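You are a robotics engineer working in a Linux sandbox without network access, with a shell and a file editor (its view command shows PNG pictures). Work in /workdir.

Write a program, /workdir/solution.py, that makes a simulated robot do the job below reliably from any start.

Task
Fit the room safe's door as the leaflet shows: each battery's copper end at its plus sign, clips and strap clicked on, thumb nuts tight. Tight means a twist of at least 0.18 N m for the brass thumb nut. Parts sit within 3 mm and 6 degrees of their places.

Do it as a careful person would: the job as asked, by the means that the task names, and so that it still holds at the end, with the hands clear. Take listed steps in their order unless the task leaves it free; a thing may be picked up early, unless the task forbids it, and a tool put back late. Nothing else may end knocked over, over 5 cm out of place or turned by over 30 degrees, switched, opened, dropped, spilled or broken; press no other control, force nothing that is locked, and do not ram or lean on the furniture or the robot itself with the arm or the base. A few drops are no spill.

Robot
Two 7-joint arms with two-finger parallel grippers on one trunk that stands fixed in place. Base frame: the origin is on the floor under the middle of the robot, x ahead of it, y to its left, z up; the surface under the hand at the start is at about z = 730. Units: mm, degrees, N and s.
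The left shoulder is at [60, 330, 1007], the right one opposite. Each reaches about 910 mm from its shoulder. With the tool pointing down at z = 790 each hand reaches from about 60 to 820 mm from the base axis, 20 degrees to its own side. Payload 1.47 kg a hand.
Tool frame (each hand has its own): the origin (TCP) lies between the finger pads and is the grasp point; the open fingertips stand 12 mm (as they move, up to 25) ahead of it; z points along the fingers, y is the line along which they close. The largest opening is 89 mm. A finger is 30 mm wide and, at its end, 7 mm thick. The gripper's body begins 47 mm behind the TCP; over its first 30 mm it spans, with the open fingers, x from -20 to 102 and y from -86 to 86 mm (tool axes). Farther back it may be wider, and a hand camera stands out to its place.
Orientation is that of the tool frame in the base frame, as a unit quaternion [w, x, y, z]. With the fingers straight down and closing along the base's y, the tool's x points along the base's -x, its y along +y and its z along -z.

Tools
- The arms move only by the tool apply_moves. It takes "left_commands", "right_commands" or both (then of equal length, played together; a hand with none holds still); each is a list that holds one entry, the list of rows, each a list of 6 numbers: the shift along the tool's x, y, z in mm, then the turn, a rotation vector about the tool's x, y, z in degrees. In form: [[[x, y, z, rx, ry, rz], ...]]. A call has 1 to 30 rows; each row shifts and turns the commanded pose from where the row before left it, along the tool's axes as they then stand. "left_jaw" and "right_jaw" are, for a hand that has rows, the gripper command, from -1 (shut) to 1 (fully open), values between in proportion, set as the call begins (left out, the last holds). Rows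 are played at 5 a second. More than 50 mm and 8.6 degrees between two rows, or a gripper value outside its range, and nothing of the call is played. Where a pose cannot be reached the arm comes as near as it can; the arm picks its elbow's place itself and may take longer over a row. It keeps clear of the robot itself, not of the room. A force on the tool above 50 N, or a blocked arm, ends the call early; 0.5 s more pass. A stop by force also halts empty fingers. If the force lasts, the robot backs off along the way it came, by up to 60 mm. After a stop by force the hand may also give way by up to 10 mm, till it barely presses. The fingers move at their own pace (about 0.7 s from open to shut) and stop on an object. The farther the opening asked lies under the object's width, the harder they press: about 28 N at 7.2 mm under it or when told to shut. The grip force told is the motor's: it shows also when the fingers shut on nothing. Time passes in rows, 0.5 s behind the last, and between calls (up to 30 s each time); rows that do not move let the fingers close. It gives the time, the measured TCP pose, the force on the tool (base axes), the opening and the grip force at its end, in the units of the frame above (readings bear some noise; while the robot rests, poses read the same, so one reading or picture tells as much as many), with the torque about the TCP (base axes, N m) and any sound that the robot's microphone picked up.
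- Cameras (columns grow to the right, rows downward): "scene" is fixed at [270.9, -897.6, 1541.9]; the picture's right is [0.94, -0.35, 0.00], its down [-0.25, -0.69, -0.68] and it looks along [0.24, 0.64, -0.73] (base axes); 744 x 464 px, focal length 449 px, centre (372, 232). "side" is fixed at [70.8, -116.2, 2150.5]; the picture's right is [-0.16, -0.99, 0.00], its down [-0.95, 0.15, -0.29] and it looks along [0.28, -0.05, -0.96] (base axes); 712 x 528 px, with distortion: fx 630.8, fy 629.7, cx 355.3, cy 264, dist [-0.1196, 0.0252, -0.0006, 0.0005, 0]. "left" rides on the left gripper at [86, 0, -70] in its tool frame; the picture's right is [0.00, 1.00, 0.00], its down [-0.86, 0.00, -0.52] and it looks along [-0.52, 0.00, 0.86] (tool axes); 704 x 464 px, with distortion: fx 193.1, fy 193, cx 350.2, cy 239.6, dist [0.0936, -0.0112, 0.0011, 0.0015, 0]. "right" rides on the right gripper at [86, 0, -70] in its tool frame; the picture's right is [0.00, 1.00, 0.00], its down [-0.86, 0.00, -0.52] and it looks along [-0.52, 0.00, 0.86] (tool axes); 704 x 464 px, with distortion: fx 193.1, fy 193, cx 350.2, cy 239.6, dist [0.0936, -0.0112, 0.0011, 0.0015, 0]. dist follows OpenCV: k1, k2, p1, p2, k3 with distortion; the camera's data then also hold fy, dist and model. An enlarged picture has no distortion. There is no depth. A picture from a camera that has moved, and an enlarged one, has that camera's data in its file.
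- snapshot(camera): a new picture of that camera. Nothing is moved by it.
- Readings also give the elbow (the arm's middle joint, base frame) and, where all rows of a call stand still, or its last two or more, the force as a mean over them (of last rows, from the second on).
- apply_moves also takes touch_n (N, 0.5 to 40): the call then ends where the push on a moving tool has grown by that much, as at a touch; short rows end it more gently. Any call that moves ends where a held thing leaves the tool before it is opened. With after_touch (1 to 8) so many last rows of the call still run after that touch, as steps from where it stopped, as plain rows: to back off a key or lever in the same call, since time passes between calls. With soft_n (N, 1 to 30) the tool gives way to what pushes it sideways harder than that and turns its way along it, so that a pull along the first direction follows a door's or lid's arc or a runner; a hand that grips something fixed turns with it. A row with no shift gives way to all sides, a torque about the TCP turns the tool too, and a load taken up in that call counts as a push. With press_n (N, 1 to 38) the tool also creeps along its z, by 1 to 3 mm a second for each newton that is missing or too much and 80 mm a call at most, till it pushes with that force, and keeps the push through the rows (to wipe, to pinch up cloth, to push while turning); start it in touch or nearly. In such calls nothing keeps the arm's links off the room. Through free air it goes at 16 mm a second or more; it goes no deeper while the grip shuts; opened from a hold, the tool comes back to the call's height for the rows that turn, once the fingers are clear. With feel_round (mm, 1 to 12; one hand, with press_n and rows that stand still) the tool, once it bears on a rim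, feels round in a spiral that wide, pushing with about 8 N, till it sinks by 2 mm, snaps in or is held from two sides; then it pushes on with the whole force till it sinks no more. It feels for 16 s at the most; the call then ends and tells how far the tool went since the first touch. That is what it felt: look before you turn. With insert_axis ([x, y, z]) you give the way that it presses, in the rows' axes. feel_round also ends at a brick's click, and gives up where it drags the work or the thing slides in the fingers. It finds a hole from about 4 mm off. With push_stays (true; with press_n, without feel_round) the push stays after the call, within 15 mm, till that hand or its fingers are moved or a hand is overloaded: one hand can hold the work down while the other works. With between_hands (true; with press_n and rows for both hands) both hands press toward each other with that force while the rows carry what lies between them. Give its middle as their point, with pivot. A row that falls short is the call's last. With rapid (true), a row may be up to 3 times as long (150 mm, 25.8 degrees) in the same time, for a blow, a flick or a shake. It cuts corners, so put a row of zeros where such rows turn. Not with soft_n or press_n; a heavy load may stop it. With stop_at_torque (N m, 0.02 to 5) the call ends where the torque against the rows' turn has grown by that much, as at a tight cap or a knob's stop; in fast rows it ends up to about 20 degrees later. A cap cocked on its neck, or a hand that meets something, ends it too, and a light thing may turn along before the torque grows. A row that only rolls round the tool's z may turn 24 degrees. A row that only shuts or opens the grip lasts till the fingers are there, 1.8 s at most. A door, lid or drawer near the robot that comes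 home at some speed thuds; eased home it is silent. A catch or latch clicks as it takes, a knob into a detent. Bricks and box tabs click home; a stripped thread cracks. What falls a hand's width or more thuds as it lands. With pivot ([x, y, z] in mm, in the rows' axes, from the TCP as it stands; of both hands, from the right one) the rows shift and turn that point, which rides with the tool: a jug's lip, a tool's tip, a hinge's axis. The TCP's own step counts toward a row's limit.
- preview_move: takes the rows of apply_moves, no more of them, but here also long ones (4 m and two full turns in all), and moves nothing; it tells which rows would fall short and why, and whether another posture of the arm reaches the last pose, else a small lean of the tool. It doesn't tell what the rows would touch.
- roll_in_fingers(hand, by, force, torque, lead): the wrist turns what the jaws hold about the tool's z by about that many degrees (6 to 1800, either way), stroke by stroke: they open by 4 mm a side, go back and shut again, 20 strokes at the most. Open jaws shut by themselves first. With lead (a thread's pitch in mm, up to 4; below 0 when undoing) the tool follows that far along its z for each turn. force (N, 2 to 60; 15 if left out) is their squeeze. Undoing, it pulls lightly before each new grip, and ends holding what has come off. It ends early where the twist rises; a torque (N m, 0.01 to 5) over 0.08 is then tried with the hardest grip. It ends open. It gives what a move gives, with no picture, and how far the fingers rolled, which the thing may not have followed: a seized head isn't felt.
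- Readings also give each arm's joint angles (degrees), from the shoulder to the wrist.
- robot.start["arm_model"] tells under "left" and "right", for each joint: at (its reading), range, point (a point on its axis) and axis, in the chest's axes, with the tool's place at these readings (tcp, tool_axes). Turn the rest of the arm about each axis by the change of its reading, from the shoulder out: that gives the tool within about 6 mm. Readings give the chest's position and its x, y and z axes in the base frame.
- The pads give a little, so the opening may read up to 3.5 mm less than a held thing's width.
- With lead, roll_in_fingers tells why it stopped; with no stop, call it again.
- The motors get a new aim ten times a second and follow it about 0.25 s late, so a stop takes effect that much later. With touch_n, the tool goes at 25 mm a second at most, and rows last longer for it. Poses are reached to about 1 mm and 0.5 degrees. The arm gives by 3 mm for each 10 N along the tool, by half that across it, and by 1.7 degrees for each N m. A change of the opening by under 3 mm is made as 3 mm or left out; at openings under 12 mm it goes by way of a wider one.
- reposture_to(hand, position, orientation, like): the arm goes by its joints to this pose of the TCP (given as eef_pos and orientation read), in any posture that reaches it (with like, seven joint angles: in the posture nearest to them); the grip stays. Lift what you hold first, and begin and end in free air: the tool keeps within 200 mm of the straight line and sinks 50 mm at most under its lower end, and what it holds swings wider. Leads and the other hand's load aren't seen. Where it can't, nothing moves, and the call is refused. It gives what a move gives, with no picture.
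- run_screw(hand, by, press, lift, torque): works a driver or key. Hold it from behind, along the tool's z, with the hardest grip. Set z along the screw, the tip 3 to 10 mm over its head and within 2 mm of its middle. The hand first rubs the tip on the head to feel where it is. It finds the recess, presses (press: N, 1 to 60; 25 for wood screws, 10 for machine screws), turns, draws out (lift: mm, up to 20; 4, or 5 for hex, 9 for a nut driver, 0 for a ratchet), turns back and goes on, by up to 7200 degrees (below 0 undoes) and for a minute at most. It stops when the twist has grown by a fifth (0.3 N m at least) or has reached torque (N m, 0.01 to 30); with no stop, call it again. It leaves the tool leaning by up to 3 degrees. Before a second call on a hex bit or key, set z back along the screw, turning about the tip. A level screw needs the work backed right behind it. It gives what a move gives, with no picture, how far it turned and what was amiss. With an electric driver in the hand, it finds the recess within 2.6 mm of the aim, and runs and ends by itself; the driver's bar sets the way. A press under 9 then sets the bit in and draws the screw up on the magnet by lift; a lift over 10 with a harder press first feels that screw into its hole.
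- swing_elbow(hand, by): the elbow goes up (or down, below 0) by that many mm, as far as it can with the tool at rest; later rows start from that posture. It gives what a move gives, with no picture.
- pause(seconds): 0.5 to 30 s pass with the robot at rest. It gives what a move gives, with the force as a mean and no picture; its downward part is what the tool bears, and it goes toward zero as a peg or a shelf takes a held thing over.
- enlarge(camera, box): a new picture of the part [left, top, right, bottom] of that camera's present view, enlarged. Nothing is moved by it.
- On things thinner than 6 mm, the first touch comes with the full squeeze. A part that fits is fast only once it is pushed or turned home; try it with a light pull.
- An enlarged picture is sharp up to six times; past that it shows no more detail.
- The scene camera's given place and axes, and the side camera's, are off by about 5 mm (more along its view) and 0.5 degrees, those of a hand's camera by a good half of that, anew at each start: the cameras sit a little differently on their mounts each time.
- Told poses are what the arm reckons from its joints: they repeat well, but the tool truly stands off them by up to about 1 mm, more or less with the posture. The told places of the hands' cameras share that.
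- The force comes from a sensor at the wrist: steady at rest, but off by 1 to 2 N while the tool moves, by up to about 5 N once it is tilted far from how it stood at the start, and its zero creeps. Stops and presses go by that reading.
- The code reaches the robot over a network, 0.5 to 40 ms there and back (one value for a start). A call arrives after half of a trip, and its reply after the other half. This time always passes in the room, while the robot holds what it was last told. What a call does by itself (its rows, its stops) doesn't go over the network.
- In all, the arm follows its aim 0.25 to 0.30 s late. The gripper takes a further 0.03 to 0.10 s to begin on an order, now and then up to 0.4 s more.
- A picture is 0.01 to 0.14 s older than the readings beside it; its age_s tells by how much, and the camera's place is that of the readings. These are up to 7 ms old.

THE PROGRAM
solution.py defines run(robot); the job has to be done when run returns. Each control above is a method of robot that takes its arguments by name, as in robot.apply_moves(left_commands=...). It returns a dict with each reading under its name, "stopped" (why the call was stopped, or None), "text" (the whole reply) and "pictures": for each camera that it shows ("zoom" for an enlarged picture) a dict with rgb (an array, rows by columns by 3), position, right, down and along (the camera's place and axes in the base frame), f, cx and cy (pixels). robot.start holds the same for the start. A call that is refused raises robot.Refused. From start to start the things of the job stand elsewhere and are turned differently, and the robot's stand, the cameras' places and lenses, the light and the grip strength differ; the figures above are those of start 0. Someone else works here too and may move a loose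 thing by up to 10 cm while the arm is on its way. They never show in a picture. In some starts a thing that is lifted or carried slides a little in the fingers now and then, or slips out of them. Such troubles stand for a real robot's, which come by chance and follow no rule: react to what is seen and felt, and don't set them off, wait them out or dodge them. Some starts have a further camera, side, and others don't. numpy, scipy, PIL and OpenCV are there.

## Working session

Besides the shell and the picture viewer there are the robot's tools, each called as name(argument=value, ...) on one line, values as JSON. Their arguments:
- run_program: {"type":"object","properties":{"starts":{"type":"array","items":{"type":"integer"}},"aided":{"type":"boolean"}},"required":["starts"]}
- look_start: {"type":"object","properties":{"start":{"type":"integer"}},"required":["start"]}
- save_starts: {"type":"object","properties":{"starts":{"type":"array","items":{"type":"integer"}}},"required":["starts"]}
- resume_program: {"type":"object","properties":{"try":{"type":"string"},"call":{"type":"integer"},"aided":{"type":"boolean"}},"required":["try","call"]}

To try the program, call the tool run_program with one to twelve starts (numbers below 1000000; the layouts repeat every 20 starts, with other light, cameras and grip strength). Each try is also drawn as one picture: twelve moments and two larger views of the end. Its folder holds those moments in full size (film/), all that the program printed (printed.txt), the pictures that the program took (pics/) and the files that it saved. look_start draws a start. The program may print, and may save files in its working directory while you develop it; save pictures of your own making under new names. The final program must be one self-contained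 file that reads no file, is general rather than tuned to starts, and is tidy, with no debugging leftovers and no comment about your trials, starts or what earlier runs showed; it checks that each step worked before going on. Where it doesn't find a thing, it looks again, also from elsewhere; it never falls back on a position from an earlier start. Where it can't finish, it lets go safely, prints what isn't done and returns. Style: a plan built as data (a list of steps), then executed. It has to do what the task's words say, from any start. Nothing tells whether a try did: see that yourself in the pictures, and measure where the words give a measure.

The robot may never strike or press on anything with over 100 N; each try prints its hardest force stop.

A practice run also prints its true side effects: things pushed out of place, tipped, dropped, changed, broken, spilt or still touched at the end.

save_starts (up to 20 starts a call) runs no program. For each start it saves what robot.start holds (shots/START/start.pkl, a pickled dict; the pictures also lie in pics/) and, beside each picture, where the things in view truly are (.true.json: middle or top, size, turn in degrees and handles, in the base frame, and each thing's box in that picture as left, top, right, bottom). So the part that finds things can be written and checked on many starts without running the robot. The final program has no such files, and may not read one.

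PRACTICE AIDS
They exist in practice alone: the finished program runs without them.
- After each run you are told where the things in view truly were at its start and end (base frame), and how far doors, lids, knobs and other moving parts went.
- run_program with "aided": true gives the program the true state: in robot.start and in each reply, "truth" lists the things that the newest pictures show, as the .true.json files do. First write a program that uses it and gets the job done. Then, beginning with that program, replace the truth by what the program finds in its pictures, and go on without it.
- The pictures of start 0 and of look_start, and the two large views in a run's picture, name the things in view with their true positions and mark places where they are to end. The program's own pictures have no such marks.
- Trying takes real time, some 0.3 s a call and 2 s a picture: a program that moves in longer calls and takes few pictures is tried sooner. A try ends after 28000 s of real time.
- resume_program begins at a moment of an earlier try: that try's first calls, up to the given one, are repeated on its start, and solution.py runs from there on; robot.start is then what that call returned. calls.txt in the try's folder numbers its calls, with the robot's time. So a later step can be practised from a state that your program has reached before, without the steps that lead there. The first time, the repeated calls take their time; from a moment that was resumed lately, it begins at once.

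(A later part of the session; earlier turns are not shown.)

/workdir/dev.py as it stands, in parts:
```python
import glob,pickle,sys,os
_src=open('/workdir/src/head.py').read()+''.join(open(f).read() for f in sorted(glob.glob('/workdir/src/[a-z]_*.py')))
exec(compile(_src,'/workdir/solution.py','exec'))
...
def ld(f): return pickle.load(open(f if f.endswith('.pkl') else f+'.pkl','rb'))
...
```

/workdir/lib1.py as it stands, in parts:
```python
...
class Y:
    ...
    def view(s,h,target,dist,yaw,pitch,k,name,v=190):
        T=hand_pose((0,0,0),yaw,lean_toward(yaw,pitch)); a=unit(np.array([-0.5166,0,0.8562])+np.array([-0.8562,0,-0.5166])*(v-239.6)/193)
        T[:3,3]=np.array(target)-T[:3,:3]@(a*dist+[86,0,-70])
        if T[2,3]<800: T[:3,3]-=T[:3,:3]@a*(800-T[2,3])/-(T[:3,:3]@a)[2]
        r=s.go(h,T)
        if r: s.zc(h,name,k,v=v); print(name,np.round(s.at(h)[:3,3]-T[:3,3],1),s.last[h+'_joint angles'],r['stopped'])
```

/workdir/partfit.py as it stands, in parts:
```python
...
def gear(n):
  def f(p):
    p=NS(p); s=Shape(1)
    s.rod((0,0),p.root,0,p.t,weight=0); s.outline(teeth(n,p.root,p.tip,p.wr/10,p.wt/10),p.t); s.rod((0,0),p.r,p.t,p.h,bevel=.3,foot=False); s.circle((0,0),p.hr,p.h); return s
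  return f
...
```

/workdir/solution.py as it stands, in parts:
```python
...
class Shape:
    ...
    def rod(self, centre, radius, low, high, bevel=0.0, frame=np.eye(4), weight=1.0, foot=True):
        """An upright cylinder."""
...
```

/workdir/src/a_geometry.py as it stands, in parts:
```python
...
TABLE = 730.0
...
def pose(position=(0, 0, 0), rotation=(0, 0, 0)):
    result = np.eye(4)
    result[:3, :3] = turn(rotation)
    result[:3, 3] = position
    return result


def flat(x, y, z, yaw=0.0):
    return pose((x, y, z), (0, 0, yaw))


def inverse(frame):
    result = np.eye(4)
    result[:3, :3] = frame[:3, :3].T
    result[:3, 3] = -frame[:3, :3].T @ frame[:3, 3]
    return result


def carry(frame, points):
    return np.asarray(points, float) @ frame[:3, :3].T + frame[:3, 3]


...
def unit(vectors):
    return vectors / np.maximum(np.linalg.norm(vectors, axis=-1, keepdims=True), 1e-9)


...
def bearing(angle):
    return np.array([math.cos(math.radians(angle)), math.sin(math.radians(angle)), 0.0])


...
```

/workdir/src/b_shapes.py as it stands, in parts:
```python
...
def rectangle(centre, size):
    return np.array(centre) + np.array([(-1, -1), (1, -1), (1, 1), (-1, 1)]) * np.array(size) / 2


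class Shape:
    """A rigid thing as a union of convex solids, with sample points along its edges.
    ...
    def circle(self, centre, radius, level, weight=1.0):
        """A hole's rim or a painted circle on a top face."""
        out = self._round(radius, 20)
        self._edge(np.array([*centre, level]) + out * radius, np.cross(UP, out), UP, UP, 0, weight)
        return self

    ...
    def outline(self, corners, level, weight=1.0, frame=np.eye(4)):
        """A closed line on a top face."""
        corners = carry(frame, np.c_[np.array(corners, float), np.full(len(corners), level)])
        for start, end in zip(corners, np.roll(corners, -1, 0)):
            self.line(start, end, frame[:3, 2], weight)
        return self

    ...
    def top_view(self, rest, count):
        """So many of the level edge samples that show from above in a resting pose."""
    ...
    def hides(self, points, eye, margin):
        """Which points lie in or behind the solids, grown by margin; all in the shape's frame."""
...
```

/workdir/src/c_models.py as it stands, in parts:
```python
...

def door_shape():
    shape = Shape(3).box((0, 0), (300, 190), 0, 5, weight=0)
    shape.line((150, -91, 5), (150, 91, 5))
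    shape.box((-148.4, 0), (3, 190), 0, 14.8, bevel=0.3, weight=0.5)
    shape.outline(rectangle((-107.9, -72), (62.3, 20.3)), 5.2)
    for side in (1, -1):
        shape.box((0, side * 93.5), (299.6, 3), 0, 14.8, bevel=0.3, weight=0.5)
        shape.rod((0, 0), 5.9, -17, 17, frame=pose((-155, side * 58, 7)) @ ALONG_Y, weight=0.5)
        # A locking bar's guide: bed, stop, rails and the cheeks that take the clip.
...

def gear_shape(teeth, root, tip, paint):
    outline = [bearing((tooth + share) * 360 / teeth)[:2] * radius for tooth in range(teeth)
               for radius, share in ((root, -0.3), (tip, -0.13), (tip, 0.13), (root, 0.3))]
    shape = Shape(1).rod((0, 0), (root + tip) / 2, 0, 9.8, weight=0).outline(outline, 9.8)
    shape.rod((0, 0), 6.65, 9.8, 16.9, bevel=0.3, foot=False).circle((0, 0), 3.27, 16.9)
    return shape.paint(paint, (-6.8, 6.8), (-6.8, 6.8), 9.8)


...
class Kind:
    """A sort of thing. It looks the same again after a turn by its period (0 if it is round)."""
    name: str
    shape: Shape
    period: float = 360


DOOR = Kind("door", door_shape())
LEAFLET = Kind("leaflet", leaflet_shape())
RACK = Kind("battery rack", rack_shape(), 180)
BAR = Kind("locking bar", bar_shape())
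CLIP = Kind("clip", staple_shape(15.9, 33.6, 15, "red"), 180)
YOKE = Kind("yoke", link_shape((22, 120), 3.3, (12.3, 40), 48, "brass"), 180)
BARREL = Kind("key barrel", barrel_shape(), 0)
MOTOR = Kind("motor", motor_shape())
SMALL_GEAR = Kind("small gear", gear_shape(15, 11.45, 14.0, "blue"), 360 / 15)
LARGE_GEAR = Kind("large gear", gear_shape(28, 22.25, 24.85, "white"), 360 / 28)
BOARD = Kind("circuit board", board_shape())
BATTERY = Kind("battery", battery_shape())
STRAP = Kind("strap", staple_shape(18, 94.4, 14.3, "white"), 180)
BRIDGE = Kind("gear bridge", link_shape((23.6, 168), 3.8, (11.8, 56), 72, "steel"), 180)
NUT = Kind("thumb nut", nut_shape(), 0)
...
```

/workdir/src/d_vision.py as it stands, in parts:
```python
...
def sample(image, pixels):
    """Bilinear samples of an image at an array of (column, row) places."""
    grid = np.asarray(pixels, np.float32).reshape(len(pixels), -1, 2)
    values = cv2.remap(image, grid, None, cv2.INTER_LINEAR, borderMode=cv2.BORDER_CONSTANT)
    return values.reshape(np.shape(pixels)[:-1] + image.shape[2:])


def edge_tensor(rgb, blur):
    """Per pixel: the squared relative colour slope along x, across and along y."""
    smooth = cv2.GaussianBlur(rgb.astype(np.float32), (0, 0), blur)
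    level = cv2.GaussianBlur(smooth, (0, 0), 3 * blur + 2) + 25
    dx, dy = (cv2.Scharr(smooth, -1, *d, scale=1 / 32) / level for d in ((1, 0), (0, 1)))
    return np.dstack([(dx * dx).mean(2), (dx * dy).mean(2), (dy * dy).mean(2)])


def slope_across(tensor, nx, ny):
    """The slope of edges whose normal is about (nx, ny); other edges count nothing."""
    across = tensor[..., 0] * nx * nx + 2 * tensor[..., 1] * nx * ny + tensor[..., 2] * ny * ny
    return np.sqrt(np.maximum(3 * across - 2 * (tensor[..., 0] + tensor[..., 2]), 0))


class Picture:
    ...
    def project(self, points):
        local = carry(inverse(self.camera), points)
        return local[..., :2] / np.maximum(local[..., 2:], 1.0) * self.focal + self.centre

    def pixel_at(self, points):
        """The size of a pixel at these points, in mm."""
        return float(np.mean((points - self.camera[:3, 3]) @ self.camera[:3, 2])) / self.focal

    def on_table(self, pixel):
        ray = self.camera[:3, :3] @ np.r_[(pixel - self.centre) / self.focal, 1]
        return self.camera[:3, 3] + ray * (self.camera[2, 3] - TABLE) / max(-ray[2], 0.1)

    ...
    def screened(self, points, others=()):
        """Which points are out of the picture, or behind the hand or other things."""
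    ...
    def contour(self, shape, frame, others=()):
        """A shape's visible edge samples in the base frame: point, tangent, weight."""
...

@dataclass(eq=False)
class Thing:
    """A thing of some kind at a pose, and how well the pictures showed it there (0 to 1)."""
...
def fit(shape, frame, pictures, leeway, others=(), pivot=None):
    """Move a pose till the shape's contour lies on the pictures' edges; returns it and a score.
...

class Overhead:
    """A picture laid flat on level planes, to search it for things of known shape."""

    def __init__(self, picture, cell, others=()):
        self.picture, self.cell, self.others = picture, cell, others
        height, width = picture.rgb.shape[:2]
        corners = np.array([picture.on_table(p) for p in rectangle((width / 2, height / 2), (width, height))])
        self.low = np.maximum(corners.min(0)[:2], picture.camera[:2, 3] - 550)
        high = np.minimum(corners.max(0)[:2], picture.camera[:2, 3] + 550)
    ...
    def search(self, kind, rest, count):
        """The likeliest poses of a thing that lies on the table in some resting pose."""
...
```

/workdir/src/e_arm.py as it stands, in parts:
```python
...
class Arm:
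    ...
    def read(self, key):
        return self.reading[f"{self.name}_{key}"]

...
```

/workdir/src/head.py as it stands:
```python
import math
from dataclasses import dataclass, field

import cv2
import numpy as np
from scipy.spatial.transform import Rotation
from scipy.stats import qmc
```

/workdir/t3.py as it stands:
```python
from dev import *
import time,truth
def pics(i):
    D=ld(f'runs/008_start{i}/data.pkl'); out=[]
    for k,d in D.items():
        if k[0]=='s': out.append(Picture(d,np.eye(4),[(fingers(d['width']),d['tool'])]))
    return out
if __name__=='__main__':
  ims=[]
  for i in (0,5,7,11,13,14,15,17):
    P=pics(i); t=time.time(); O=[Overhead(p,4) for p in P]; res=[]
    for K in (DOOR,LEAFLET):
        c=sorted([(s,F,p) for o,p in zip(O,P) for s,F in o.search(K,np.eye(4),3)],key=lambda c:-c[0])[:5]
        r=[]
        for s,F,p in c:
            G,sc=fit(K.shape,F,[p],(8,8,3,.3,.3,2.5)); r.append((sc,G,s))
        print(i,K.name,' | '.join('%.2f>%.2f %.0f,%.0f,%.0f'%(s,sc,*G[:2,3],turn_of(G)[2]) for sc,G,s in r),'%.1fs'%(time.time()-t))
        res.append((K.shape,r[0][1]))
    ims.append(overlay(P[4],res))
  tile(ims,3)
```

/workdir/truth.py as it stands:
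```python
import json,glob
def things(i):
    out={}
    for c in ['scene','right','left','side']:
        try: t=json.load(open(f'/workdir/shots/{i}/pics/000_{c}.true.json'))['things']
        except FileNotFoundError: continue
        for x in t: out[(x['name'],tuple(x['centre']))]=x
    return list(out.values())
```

View /workdir/tmp/m.png

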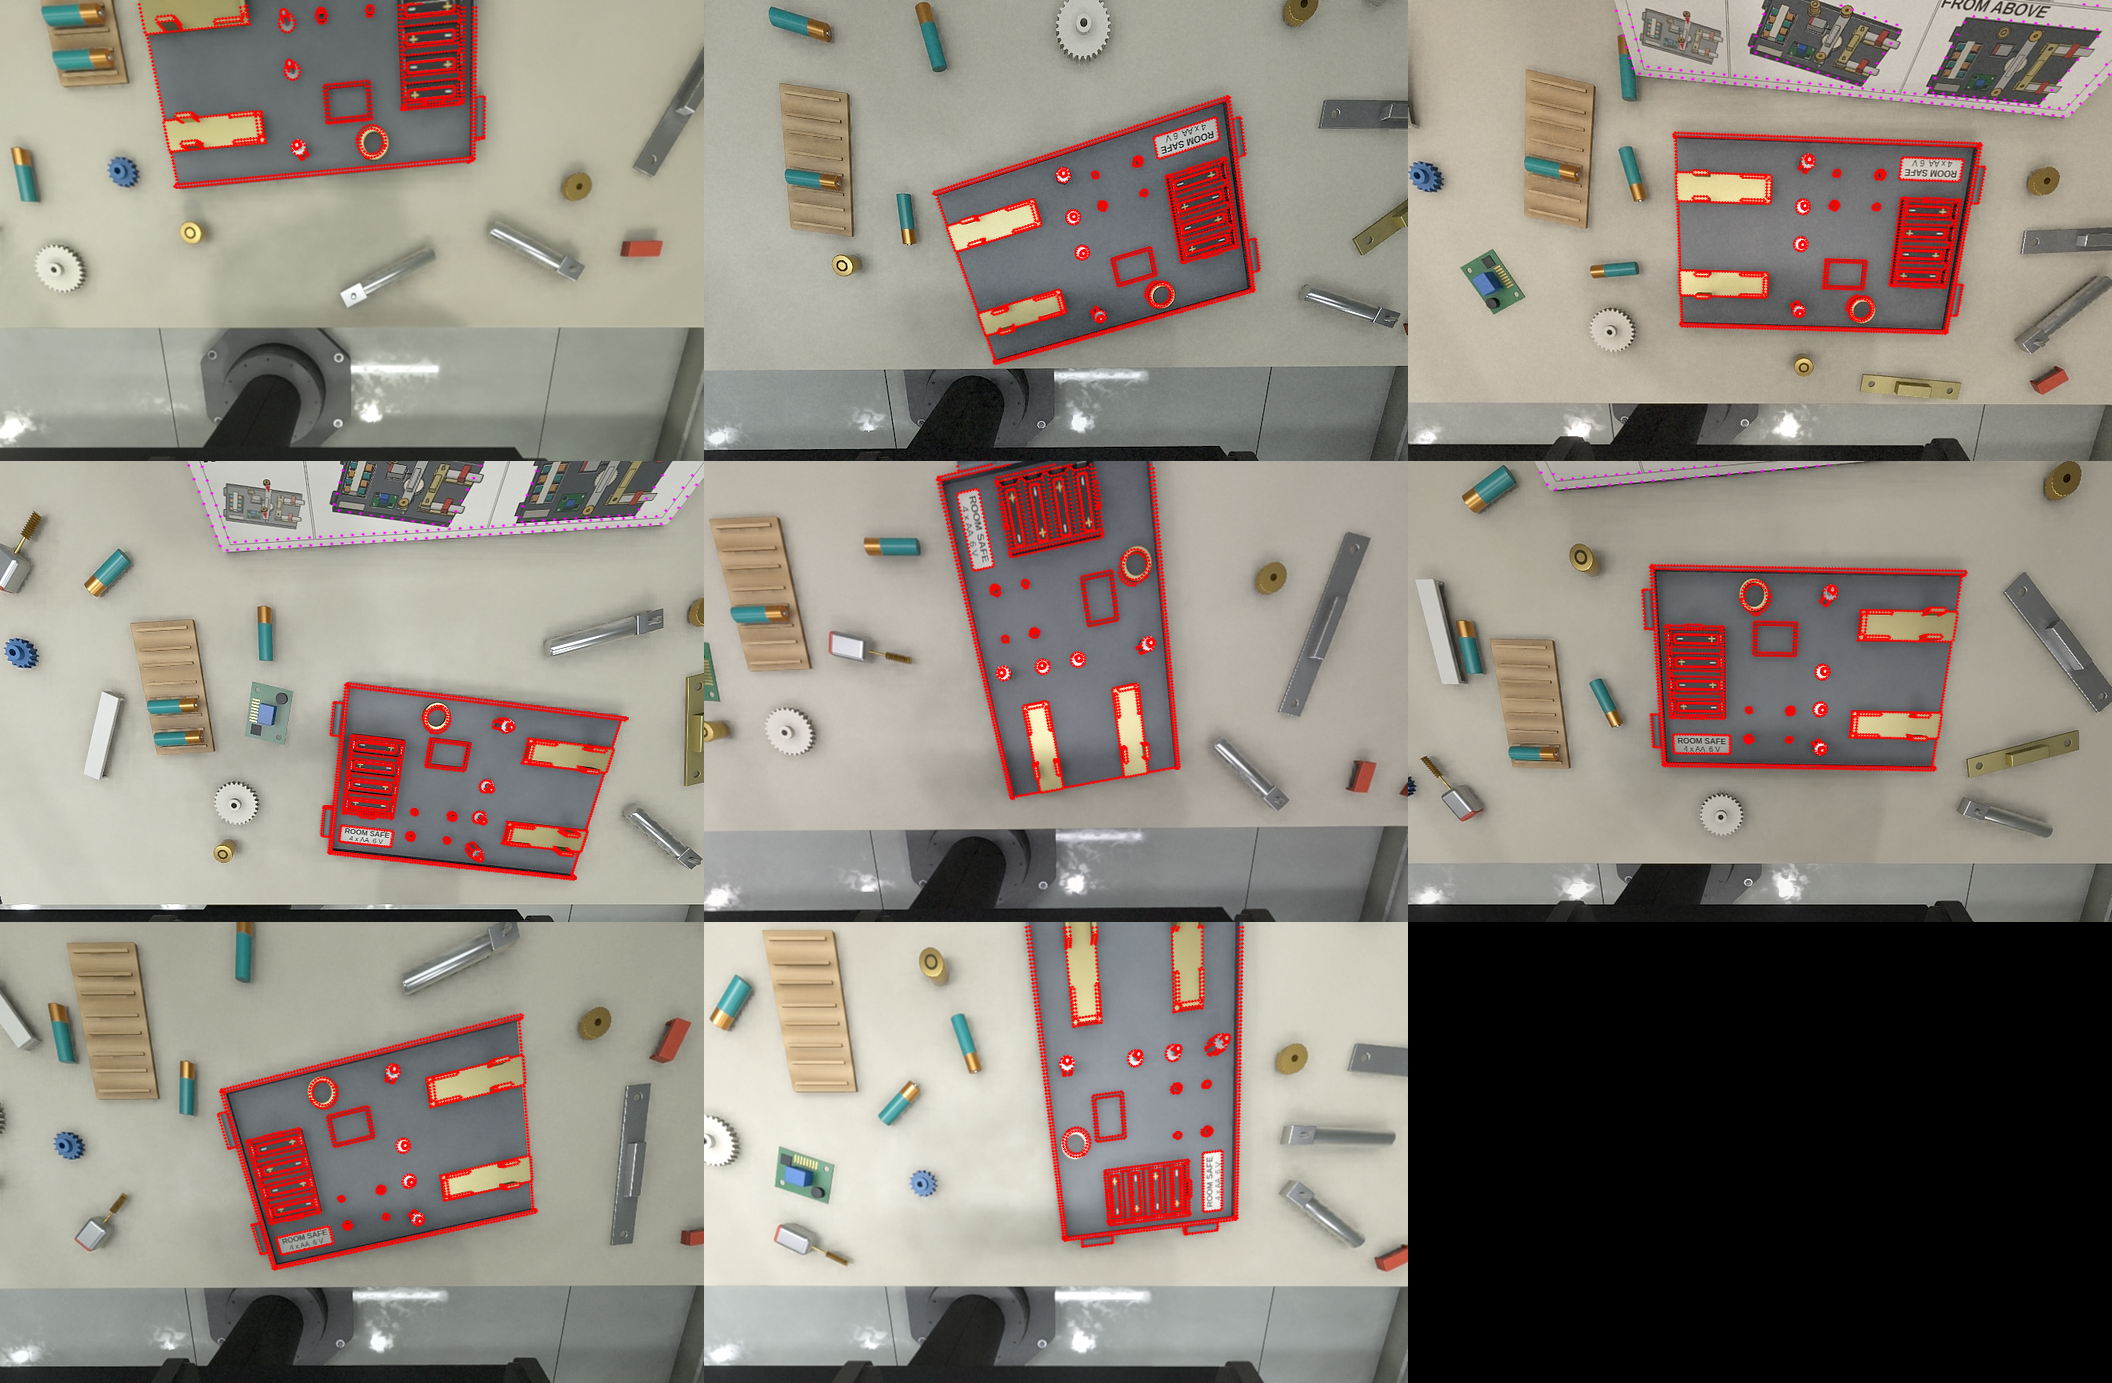

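```bash
cd /workdir && cat >> src/d_vision.py <<'EOF'


def tints(picture, thing, others=()):
    """For each paint that shows: its redness, blueness and lightness against the ground round it."""
    shape, frame = thing.solid
    eye = carry(inverse(frame), picture.camera[:3, 3])
    hull = carry(frame, shape.hull)
    ring = unit(cv2.convexHull(hull[:, :2].astype(np.float32))[:, 0] - hull[:, :2].mean(0))
    ring = np.vstack([hull[(hull[:, :2] @ out).argmax(), :2] + out * 22 for out in ring])
    ring = np.c_[ring, np.full(len(ring), TABLE)]

    def colour(points):
        points = points[~picture.screened(points, others)]
        if len(points):
            return np.log(np.median(sample(picture.rgb, picture.project(points)), axis=0) + 8.0)
        return None

    ground, found = colour(ring), {}
    for name, spots in shape.paints:
        shown = colour(carry(frame, spots[~shape.hides(spots + unit(eye - spots) * 6, eye, 0)]))
        if ground is not None and shown is not None:
            red, green, blue = shown - ground
            found[name] = np.array([red - green, blue - green, green])
    return found
EOF
cat > t4.py <<'EOF'
from t3 import *
KINDS={'locking bar':BAR,'guide clip':CLIP,'yoke':YOKE,'key barrel':BARREL,'worm motor':MOTOR,'small gear':SMALL_GEAR,'large gear':LARGE_GEAR,'circuit board':BOARD,'double-a battery':BATTERY,'gear bridge':BRIDGE,'strap':STRAP,'nut':NUT,'rack':RACK}
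R={}
for i in (0,5,7,11,13,14,15,17):
    P=pics(i); t=time.time(); O=[Overhead(p,4) for p in P]; res=[]
    for K in (DOOR,LEAFLET):
        c=sorted([(s,F,p) for o,p in zip(O,P) for s,F in o.search(K,np.eye(4),3)],key=lambda c:-c[0])[:3]
        res.append((K.shape,max([fit(K.shape,F,[p],(8,8,3,.3,.3,2.5)) for s,F,p in c],key=lambda r:r[1])[0]))
    O=[Overhead(p,2,res) for p in P]; out=[]
    for n,K in KINDS.items():
        for j,(o,p) in enumerate(zip(O,P)):
            for s,F in o.search(K,np.eye(4),8):
                G,sc=fit(K.shape,F,[p],(4,4,1,.3,.3,min(5,K.period/2)),res)
                out.append((n,j,s,sc,G,tints(p,Thing(K,G),res),len(p.contour(K.shape,G,res)[0])/len(K.shape.contour(carry(inverse(G),p.camera[:3,3]))[0])))
    R[i]=(res[0][1],res[1][1],out); print(i,time.time()-t,flush=True)
pickle.dump(R,open('tmp/cands.pkl','wb'))
EOF
python t4.py && cat > t5.py <<'EOF'
from dev import *
import truth
R=ld('tmp/cands.pkl'); S={}
for i,(Fd,Fl,out) in R.items():
    T=truth.things(i)
    for n,j,s,sc,G,tn,seen in out:
        ts=[t for t in T if t['name']==n]
        if ts: ok=min(np.hypot(*(G[:2,3]-t['centre'][:2])) for t in ts)<8
        else: ok=None
        S.setdefault(n,[]).append((ok,i,j,s,sc,tn,seen,G))
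for n,L in S.items():
    if L[0][0] is None:
        L=sorted(L,key=lambda l:-l[4]); print(n,'top',[(l[1],round(l[3],2),round(l[4],2),[tuple(map(float,v.round(1))) for v in l[5].values()]) for l in L[:60:4]]); continue
    g=[l for l in L if l[0] and l[6]>.5]; b=[l for l in L if not l[0] and l[6]>.5]
    print(n,len(g),'dense',np.percentile([l[3] for l in g],[5,25,50]),'fit',np.percentile([l[4] for l in g],[5,25,50,90]),'| false dense',np.percentile([l[3] for l in b],[50,95,100]),'fit',np.percentile([l[4] for l in b],[50,95,100]))
    for c in g[0][5]:
        v=np.array([l[5][c] for l in g if c in l[5] and l[4]>.5]); print('    ',c,np.percentile(v,2,axis=0),np.median(v,0),np.percentile(v,98,axis=0))
EOF
python t5.py
```

```text
0 27.943665981292725
5 27.207242727279663
7 27.81809949874878
11 27.73616361618042
13 27.96171474456787
14 26.377193212509155
15 25.91662073135376
17 25.433321952819824
locking bar 58 dense [0.65 0.69 0.72] fit [0.38 0.47 0.56 0.72] | false dense [0.66 0.75 0.79] fit [0.43 0.61 0.69]
     steel [-0.08  0.02 -0.78] [-0.04  0.07 -0.47] [-0.02  0.1  -0.21]
guide clip 25 dense [0.79 0.83 0.85] fit [0.65 0.72 0.75 0.87] | false dense [0.76 0.83 0.87] fit [0.54 0.75 0.84]
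     red [ 0.67 -0.2  -1.05] [ 0.91 -0.1  -0.9 ] [ 1.03  0.   -0.63]
yoke 17 dense [0.6  0.69 0.75] fit [0.48 0.62 0.69 0.87] | false dense [0.62 0.72 0.78] fit [0.44 0.63 0.7 ]
     brass [ 0.02 -0.4  -0.43] [ 0.04 -0.34 -0.01] [ 0.06 -0.28  0.38]
key barrel 18 dense [0.82 0.84 0.84] fit [0.71 0.78 0.81 0.84] | false dense [0.71 0.82 0.84] fit [0.39 0.54 0.61]
     brass [ 0.04 -0.6  -0.6 ] [ 0.14 -0.5  -0.11] [ 0.18 -0.33  0.33]
worm motor 19 dense [0.65 0.72 0.76] fit [0.44 0.58 0.67 0.73] | false dense [0.68 0.73 0.78] fit [0.42 0.57 0.73]
     steel [-0.06  0.06 -0.46] [-0.04  0.13  0.12] [-0.01  0.14  0.34]
     copper [ 0.08 -0.97 -1.35] [ 0.33 -0.78 -1.17] [ 0.35 -0.19 -0.54]
small gear 21 dense [0.48 0.5  0.52] fit [0.3  0.33 0.37 0.44] | false dense [0.5  0.54 0.57] fit [0.26 0.37 0.42]
     blue [-0.49  0.53 -0.64] [-0.49  0.53 -0.64] [-0.49  0.53 -0.64]Traceback (most recent call last):
  File "/workdir/t5.py", line 15, in <module>
    print(n,len(g),'dense',np.percentile([l[3] for l in g],[5,25,50]),'fit',np.percentile([l[4] for l in g],[5,25,50,90]),'| false dense',np.percentile([l[3] for l in b],[50,95,100]),'fit',np.percentile([l[4] for l in b],[50,95,100]))
                           ~~~~~~~~~~~~~^^^^^^^^^^^^^^^^^^^^^^^^^^^^^
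    return _quantile_unchecked(
        a, q, axis, out, overwrite_input, method, keepdims, weights)
    return _ureduce(a,
                    func=_quantile_ureduce_func,
    ...<5 lines>...
                    overwrite_input=overwrite_input,
                    method=method)
    r = func(a, **kwargs)
    result = _quantile(arr,
                       quantiles=q,
    ...<2 lines>...
                       out=out,
                       weights=wgt)
    slices_having_nans = np.isnan(arr[-1, ...])
                                  ~~~^^^^^^^^^
IndexError: index -1 is out of bounds for axis 0 with size 0
```

```bash
cd /workdir && sed -i 's/if c in l\[5\] and l\[4\]>.5\]/if c in l[5] and l[4]>.3]/' t5.py && python t5.py | cut -c1-420
```

```text
locking bar 58 dense [0.65 0.69 0.72] fit [0.38 0.47 0.56 0.72] | false dense [0.66 0.75 0.79] fit [0.43 0.61 0.69]
     steel [-0.08  0.01 -0.77] [-0.04  0.06 -0.47] [-0.02  0.1  -0.24]
guide clip 25 dense [0.79 0.83 0.85] fit [0.65 0.72 0.75 0.87] | false dense [0.76 0.83 0.87] fit [0.54 0.75 0.84]
     red [ 0.67 -0.2  -1.05] [ 0.91 -0.09 -0.89] [ 1.03  0.01 -0.63]
yoke 17 dense [0.6  0.69 0.75] fit [0.48 0.62 0.69 0.87] | false dense [0.62 0.72 0.78] fit [0.44 0.63 0.7 ]
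     brass [ 0.01 -0.4  -0.43] [ 0.04 -0.33 -0.01] [ 0.06 -0.18  0.38]
key barrel 18 dense [0.82 0.84 0.84] fit [0.71 0.78 0.81 0.84] | false dense [0.71 0.82 0.84] fit [0.39 0.54 0.61]
     brass [ 0.04 -0.6  -0.6 ] [ 0.14 -0.5  -0.11] [ 0.18 -0.33  0.33]
worm motor 19 dense [0.65 0.72 0.76] fit [0.44 0.58 0.67 0.73] | false dense [0.68 0.73 0.78] fit [0.42 0.57 0.73]
     steel [-0.06  0.04 -0.45] [-0.04  0.13  0.13] [0.01 0.14 0.34]
     copper [ 0.01 -0.97 -1.35] [ 0.33 -0.73 -1.15] [ 0.35 -0.01 -0.39]
small gear 21 dense [0.48 0.5  0.52] fit [0.3  0.33 0.37 0.44] | false dense [0.5  0.54 0.57] fit [0.26 0.37 0.42]
     blue [-0.57  0.1  -0.88] [-0.42  0.48 -0.64] [-0.06  0.6  -0.41]Traceback (most recent call last):
  File "/workdir/t5.py", line 15, in <module>
    print(n,len(g),'dense',np.percentile([l[3] for l in g],[5,25,50]),'fit',np.percentile([l[4] for l in g],[5,25,50,90]),'| false dense',np.percentile([l[3] for l in b],[50,95,100]),'fit',np.percentile([l[4] for l in b],[50,95,100]))
                           ~~~~~~~~~~~~~^^^^^^^^^^^^^^^^^^^^^^^^^^^^^
    return _quantile_unchecked(
        a, q, axis, out, overwrite_input, method, keepdims, weights)
    return _ureduce(a,
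                    func=_quantile_ureduce_func,
    ...<5 lines>...
                    overwrite_input=overwrite_input,
                    method=method)
    r = func(a, **kwargs)
    result = _quantile(arr,
                       quantiles=q,
    ...<2 lines>...
                       out=out,
                       weights=wgt)
    slices_having_nans = np.isnan(arr[-1, ...])
                                  ~~~^^^^^^^^^
IndexError: index -1 is out of bounds for axis 0 with size 0
```

```bash
cd /workdir && python - <<'EOF'
s=open('/workdir/src/d_vision.py').read()
s=s[:s.index('class Overhead:')]
s+='''# Ranges of redness, blueness and lightness against the table, as logarithms of ratios.
PAINTS = {
    "ground": ((-0.04, 0.04), (-0.07, 0.03), (-0.5, 0.15)),
    "wood": ((0.1, 0.3), (-0.35, -0.1), (-0.6, 0.0)),
    "slate": ((-0.16, -0.03), (0.12, 0.35), (-1.3, -0.3)),
    "steel": ((-0.1, 0.0), (0.05, 0.18), (-1.0, 0.5)),
    "white": ((-0.05, 0.02), (0.05, 0.16), (-0.1, 0.4)),
    "brass": ((0.0, 0.22), (-0.75, -0.25), (-0.8, 0.5)),
    "copper": ((0.2, 0.6), (-1.1, -0.25), (-1.4, 0.1)),
    "red": ((0.6, 1.2), (-0.25, 0.05), (-1.3, -0.3)),
    "blue": ((-0.8, -0.2), (0.35, 0.9), (-1.3, -0.2)),
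    "teal": ((-1.2, -0.3), (0.03, 0.25), (-1.0, 0.0)),
    "green": ((-0.9, -0.15), (-0.3, 0.05), (-1.2, -0.1)),
    "black": ((-0.15, 0.05), (0.0, 0.3), (-2.5, -0.5)),
}


def tint(rgb):
    """Each pixel's redness, blueness and lightness against the table near it."""
    red, green, blue = cv2.split(np.log(cv2.GaussianBlur(rgb.astype(np.float32), (0, 0), 1) + 8))
    colour = np.dstack([red - green, blue - green, green])
    small = cv2.resize(colour, None, fx=1 / 8, fy=1 / 8, interpolation=cv2.INTER_AREA)
    # The table is the yellowest of the large surfaces.
    low, high = np.percentile(small[..., 1], (8, 22))
    table = np.median(small[(small[..., 1] >= low) & (small[..., 1] <= high)], axis=0)
    weight = np.exp(-(((small - table) / (0.05, 0.04, 0.45)) ** 2).sum(2))
    ground = table + (cv2.GaussianBlur((small - table) * weight[..., None], (0, 0), 4)
                      / (cv2.GaussianBlur(weight, (0, 0), 4)[..., None] + 0.02))
    return colour - cv2.resize(ground, colour.shape[1::-1]).astype(np.float32)


def likeness(tints, paint):
    """How well tints go with a paint, from 0 to 1."""
    low, high = np.array(PAINTS[paint], np.float32).T
    beyond = np.maximum(np.maximum(low - tints, tints - high), 0) / (0.25 * (high - low) + 0.005)
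    return np.exp(-0.5 * (beyond ** 2).sum(-1))


class Overhead:
    """A picture laid flat on level planes, to search it for things of known shape."""

    def __init__(self, picture, cell, others=()):
        self.picture, self.cell, self.others = picture, cell, others
        size = np.array(picture.rgb.shape[1::-1])
        corners = np.array([picture.on_table(pixel) for pixel in rectangle(size / 2, size)])
        low = np.maximum(corners.min(0), picture.camera[:3, 3] - 550)[:2]
        high = np.minimum(corners.max(0), picture.camera[:3, 3] + 550)[:2]
        self.grid = np.dstack(np.meshgrid(*(np.arange(a, b, cell) for a, b in zip(low, high))))
        blur = 0.4 * cell / picture.pixel_at(picture.on_table(size / 2))
        self.smooth = cv2.GaussianBlur(picture.rgb, (0, 0), max(blur, 0.5))
        self.tint = tint(picture.rgb)
        self.border = int(280 / cell)
        self.plane, self.layer = cache(self.plane), cache(self.layer)

    def plane(self, level):
        """At one height: the edges, the tints and what is out of view."""
        points = np.dstack([self.grid, np.full(self.grid.shape[:2], TABLE + level)])
        pixels, coarse = self.picture.project(points), points[::3, ::3]
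        hidden = self.picture.screened(coarse.reshape(-1, 3), self.others).reshape(coarse.shape[:2])
        hidden = cv2.dilate(cv2.resize(hidden.astype(np.uint8), points.shape[1::-1]), None) > 0
        return edge_tensor(sample(self.smooth, pixels), 0.5), sample(self.tint, pixels), hidden

    def layer(self, level, feature):
        """How well a paint, or an edge whose normal has some heading, shows at one height."""
        tensor, tints, hidden = self.plane(level)
        if feature in PAINTS:
            strength = likeness(tints, feature)
        else:
            slope = slope_across(tensor, *bearing(feature)[:2]) ** 2
            strength = slope / (slope + 0.03 ** 2)
        strength = (cv2.blur(strength, (3, 3)) + cv2.dilate(strength, None)) / 2
        strength[hidden] = 0.2
        return np.pad((strength * 250).astype(np.uint16), self.border, constant_values=50)

    def mean(self, points, features):
        """The mean showing of features at points, with the points' origin in each cell."""
        rows, columns = self.grid.shape[:2]
        total = np.zeros((rows, columns), np.uint16)
        cells = np.round(points / self.cell / (1, 1, 2)).astype(int) + (self.border, self.border, 0)
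        for (x, y, z), feature in zip(cells.tolist(), features):
            total += self.layer(z * 2 * self.cell, feature)[y:y + rows, x:x + columns]
        return total * np.float32(1 / 250 / len(points))

    def search(self, kind, rest, count, yaws=None):
        """The likeliest poses of a thing that lies on the table in some resting pose."""
        points, tangent = kind.rough.top_view(rest, 70)
        normals = np.degrees(np.arctan2(tangent[:, 1], tangent[:, 0])) + 90
        step = math.degrees(2 * self.cell / np.linalg.norm(points[:, :2], axis=1).max())
        best, best_yaw = np.zeros(self.grid.shape[:2], np.float32), np.zeros(self.grid.shape[:2])
        for yaw in np.arange(*(yaws or (0, kind.period if kind.period > 90 else step)), step):
            turned = flat(0, 0, 0, yaw)
            merit = self.mean(carry(turned, points), np.round((normals + yaw) / 22.5) % 8 * 22.5) ** 2
            for paint, spots in kind.shape.paints:
                merit *= 0.2 + 0.8 * self.mean(carry(turned @ rest, spots), [paint] * len(spots))
            best_yaw[merit > best] = yaw
            np.maximum(best, merit, out=best)
        found = []
        for _ in range(count):
            _, merit, _, (x, y) = cv2.minMaxLoc(best)
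            found.append(Thing(kind, flat(*self.grid[y, x], TABLE, best_yaw[y, x]) @ rest, merit))
            cv2.circle(best, (x, y), 4, 0, -1)
        return found

    def colours(self, thing):
        """How well a thing's paints show, and the table or the rack round it."""
        shape, frame = thing.solid
        eye, merit = carry(inverse(frame), self.picture.camera[:3, 3]), 1.0
        hull = carry(frame, shape.hull)
        outward = np.array([bearing(angle) for angle in range(0, 360, 15)])
        round_it = hull[(hull @ outward.T).argmax(0)] + outward * 12
        round_it[:, 2] = TABLE
        for paints, spots in [(("ground", "wood"), round_it)] + [((p,), carry(frame, s)) for p, s in shape.paints]:
            local = carry(inverse(frame), spots)
            shown = ~self.picture.screened(spots, self.others) & ~shape.hides(local + unit(eye - local) * 6, eye, 0)
            if shown.any():
                tints = sample(self.tint, self.picture.project(spots[shown]))
                merit *= min(1.0, 0.2 + np.max([likeness(tints, p) for p in paints], axis=0).mean())
            else:
                merit *= 0.5
        return merit
'''
open('/workdir/src/d_vision.py','w').write(s)
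s=open('/workdir/src/head.py').read()
s=s.replace("import dataclass, field\n","import dataclass, field\nfrom functools import cache\n")
open('/workdir/src/head.py','w').write(s)
s=open('/workdir/src/c_models.py').read()
s=s.replace('''    period: float = 360
''','''    period: float = 360
    rough: Shape = None

    def __post_init__(self):
        self.rough = self.rough or self.shape
''')
s=s.replace('''def gear_shape(teeth, root, tip, paint):
    outline''','''def gear_kind(name, teeth, root, tip, paint):
    """A gear. From afar its teeth blur into a round edge."""
    outline''')
s=s.replace('''    shape = Shape(1).rod((0, 0), (root + tip) / 2, 0, 9.8, weight=0).outline(outline, 9.8)
    shape.rod((0, 0), 6.65, 9.8, 16.9, bevel=0.3, foot=False).circle((0, 0), 3.27, 16.9)
    return shape.paint(paint, (-6.8, 6.8), (-6.8, 6.8), 9.8)
''','''    toothed = Shape(1).rod((0, 0), (root + tip) / 2, 0, 9.8, weight=0).outline(outline, 9.8)
    blurred = Shape(1).rod((0, 0), (root + tip) / 2, 0, 9.8)
    for shape in (toothed, blurred):
        shape.rod((0, 0), 6.65, 9.8, 16.9, bevel=0.3, foot=False).circle((0, 0), 3.27, 16.9)
    spots = (-root / 2 - 1, root / 2 + 1)
    return Kind(name, toothed.paint(paint, spots, spots, 9.8), 360 / teeth, blurred)
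''')
s=s.replace('Kind("small gear", gear_shape(15, 11.45, 14.0, "blue"), 360 / 15)','gear_kind("small gear", 15, 11.45, 14.0, "blue")').replace('Kind("large gear", gear_shape(28, 22.25, 24.85, "white"), 360 / 28)','gear_kind("large gear", 28, 22.25, 24.85, "white")')
k=s[s.index('@dataclass(eq=False)\nclass Kind'):s.index('DOOR = Kind')]
s=s.replace(k,'').replace('def door_shape():',k+'def door_shape():')
open('/workdir/src/c_models.py','w').write(s)
EOF
cat > t4.py <<'EOF'
from t3 import *
KINDS={'locking bar':BAR,'guide clip':CLIP,'yoke':YOKE,'key barrel':BARREL,'worm motor':MOTOR,'small gear':SMALL_GEAR,'large gear':LARGE_GEAR,'circuit board':BOARD,'double-a battery':BATTERY,'gear bridge':BRIDGE,'strap':STRAP,'nut':NUT,'rack':RACK}
R=ld('tmp/cands.pkl')
for i in (0,5,7,11,13,14,15,17):
    P=pics(i); t=time.time(); res=[(DOOR.shape,R[i][0]),(LEAFLET.shape,R[i][1])]
    O=[Overhead(p,2,res) for p in P]; out=[]
    for n,K in KINDS.items():
        for j,(o,p) in enumerate(zip(O,P)):
            for th in o.search(K,np.eye(4),6):
                if th.score<.1: continue
                G,sc=fit(K.rough,th.frame,[p],(4,4,1,.3,.3,min(5,K.period/2)),res); c=o.colours(Thing(K,G))
                tn={nm:np.median(sample(o.tint,p.project(carry(G,sp))),axis=0) for nm,sp in K.shape.paints}
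                out.append((n,j,th.score,sc*c,G,tn,len(p.contour(K.shape,G,res)[0])/len(K.shape.contour(carry(inverse(G),p.camera[:3,3]))[0]),sc,c))
    R[i]=(res[0][1],res[1][1],out); print(i,time.time()-t,flush=True)
pickle.dump(R,open('tmp/cands.pkl','wb'))
EOF
cat > t5.py <<'EOF'
from dev import *
import truth
R=ld('tmp/cands.pkl'); S={}
NEED={'strap':1,'nut':2,'rack':1}
for i,(Fd,Fl,out) in R.items():
    T=truth.things(i)
    for n in sorted(set(o[0] for o in out)):
        L=sorted([o for o in out if o[0]==n],key=lambda o:-o[3]); ts=[t['centre'][:2] for t in T if t['name']==n]
        if not ts:
            for o in L:
                if len(ts)<NEED[n] and all(np.hypot(*(o[4][:2,3]-t))>20 for t in ts): ts.append(o[4][:2,3])
        d=lambda o,t: np.hypot(*(o[4][:2,3]-t))
        best=[max([o for o in L if d(o,t)<9],key=lambda o:o[3],default=None) for t in ts]
        bad=[o for o in L if all(d(o,t)>25 for t in ts)]
        S.setdefault(n,[[],[],[]]); S[n][0]+=[b for b in best if b]; S[n][1]+=bad[:1]; S[n][2]+=[(i,t) for b,t in zip(best,ts) if not b]
for n,(g,b,miss) in S.items():
    f=lambda L,k: np.sort([l[k] for l in L])
    print(n,len(g),'miss',miss,'dense',f(g,2)[:3],'final',f(g,3)[:4],'med',np.median(f(g,3)).round(2),'col',f(g,8)[:2],'| false dense',f(b,2)[-2:],'final',f(b,3)[-3:])
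    for c in g[0][5]:
        v=np.array([l[5][c] for l in g]); print('    ',c,v.min(0),np.median(v,0),v.max(0))
EOF
python t4.py; python t5.py
```

```text
0 18.408103466033936
5 18.114952325820923
7 18.76248025894165
11 17.42804265022278
13 17.280454635620117
14 18.862887382507324
15 20.665513277053833
17 19.958329439163208
circuit board 8 miss [] dense [0.57 0.6  0.64] final [0.81 0.82 0.83 0.83] med 0.83 col [1. 1.] | false dense [] final []
     blue [-0.67  0.49 -0.65] [-0.37  0.58 -0.49] [-0.23  0.77 -0.23]
     green [-0.93 -0.35 -0.71] [-0.43 -0.13 -0.45] [-0.24 -0.02 -0.2 ]
     black [-0.06  0.12 -1.34] [-0.04  0.13 -1.09] [-0.02  0.16 -0.89]
double-a battery 32 miss [] dense [0.53 0.6  0.61] final [0.65 0.66 0.7  0.71] med 0.8 col [1. 1.] | false dense [0.11 0.14] final [0.14 0.52]
     teal [-1.25  0.1  -0.46] [-1.04  0.12 -0.36] [-0.84  0.12 -0.26]
     copper [ 0.31 -0.8  -0.77] [ 0.39 -0.71 -0.55] [ 0.42 -0.63 -0.28]
gear bridge 8 miss [] dense [0.49 0.55 0.6 ] final [0.74 0.79 0.84 0.84] med 0.85 col [1. 1.] | false dense [0.37 0.46] final [0.54 0.57 0.71]
     steel [-0.06  0.08 -0.39] [-0.04  0.12  0.52] [-0.02  0.17  0.64]
guide clip 16 miss [] dense [0.61 0.68 0.7 ] final [0.66 0.66 0.71 0.74] med 0.77 col [1. 1.] | false dense [0.26 0.33] final [0.18 0.27 0.35]
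     red [ 0.65 -0.18 -1.  ] [ 0.9  -0.08 -0.86] [ 1.01  0.   -0.57]
key barrel 8 miss [] dense [0.63 0.66 0.68] final [0.78 0.8  0.8  0.81] med 0.82 col [1. 1.] | false dense [0.64 0.65] final [0.53 0.54 0.55]
     brass [ 0.03 -0.54 -0.5 ] [ 0.13 -0.43  0.02] [ 0.16 -0.31  0.36]
large gear 8 miss [] dense [0.26 0.38 0.39] final [0.45 0.52 0.54 0.6 ] med 0.6 col [1. 1.] | false dense [0.23 0.3 ] final [0.28 0.33 0.35]
     white [-0.01  0.03 -0.01] [-0.01  0.04  0.24] [-0.    0.05  0.27]
locking bar 16 miss [] dense [0.42 0.48 0.49] final [0.51 0.53 0.58 0.62] med 0.68 col [0.95 1.  ] | false dense [0.5  0.57] final [0.66 0.67 0.91]
     steel [-0.06  0.04 -0.61] [-0.04  0.08 -0.32] [-0.03  0.1  -0.03]
nut 16 miss [] dense [0.28 0.41 0.7 ] final [0.69 0.76 0.82 0.83] med 0.85 col [1. 1.] | false dense [0.66 0.7 ] final [0.54 0.59 0.62]
     brass [ 0.12 -0.61 -0.75] [ 0.18 -0.59 -0.31] [ 0.19 -0.49  0.44]
rack 8 miss [] dense [0.14 0.35 0.36] final [0.66 0.66 0.67 0.67] med 0.68 col [1. 1.] | false dense [0.38 0.39] final [0.56 0.61 0.62]
     wood [ 0.02 -0.21 -0.23] [ 0.16 -0.19 -0.17] [ 0.17 -0.03 -0.06]
small gear 8 miss [] dense [0.29 0.65 0.67] final [0.55 0.57 0.62 0.63] med 0.63 col [1. 1.] | false dense [0.39 0.45] final [0.15 0.22 0.24]
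     blue [-0.5   0.42 -0.67] [-0.38  0.47 -0.57] [-0.32  0.56 -0.53]
strap 8 miss [] dense [0.32 0.4  0.75] final [0.86 0.87 0.96 0.97] med 0.97 col [1. 1.] | false dense [0.54 0.56] final [0.78 0.79 0.81]
     white [-0.03  0.04  0.17] [-0.02  0.08  0.23] [0.   0.09 0.28]
worm motor 8 miss [] dense [0.14 0.52 0.53] final [0.66 0.68 0.7  0.72] med 0.73 col [1. 1.] | false dense [0.23 0.28] final [0.34 0.35 0.46]
     steel [-0.06  0.04 -0.38] [-0.04  0.12  0.25] [-0.01  0.14  0.42]
     copper [ 0.2  -0.77 -1.17] [ 0.29 -0.71 -1.12] [ 0.35 -0.5  -0.78]
yoke 8 miss [] dense [0.19 0.56 0.58] final [0.63 0.69 0.7  0.82] med 0.82 col [1. 1.] | false dense [0.2  0.21] final [0.48 0.5  0.59]
     brass [ 0.02 -0.4  -0.15] [ 0.04 -0.3   0.12] [ 0.05 -0.16  0.44]
```

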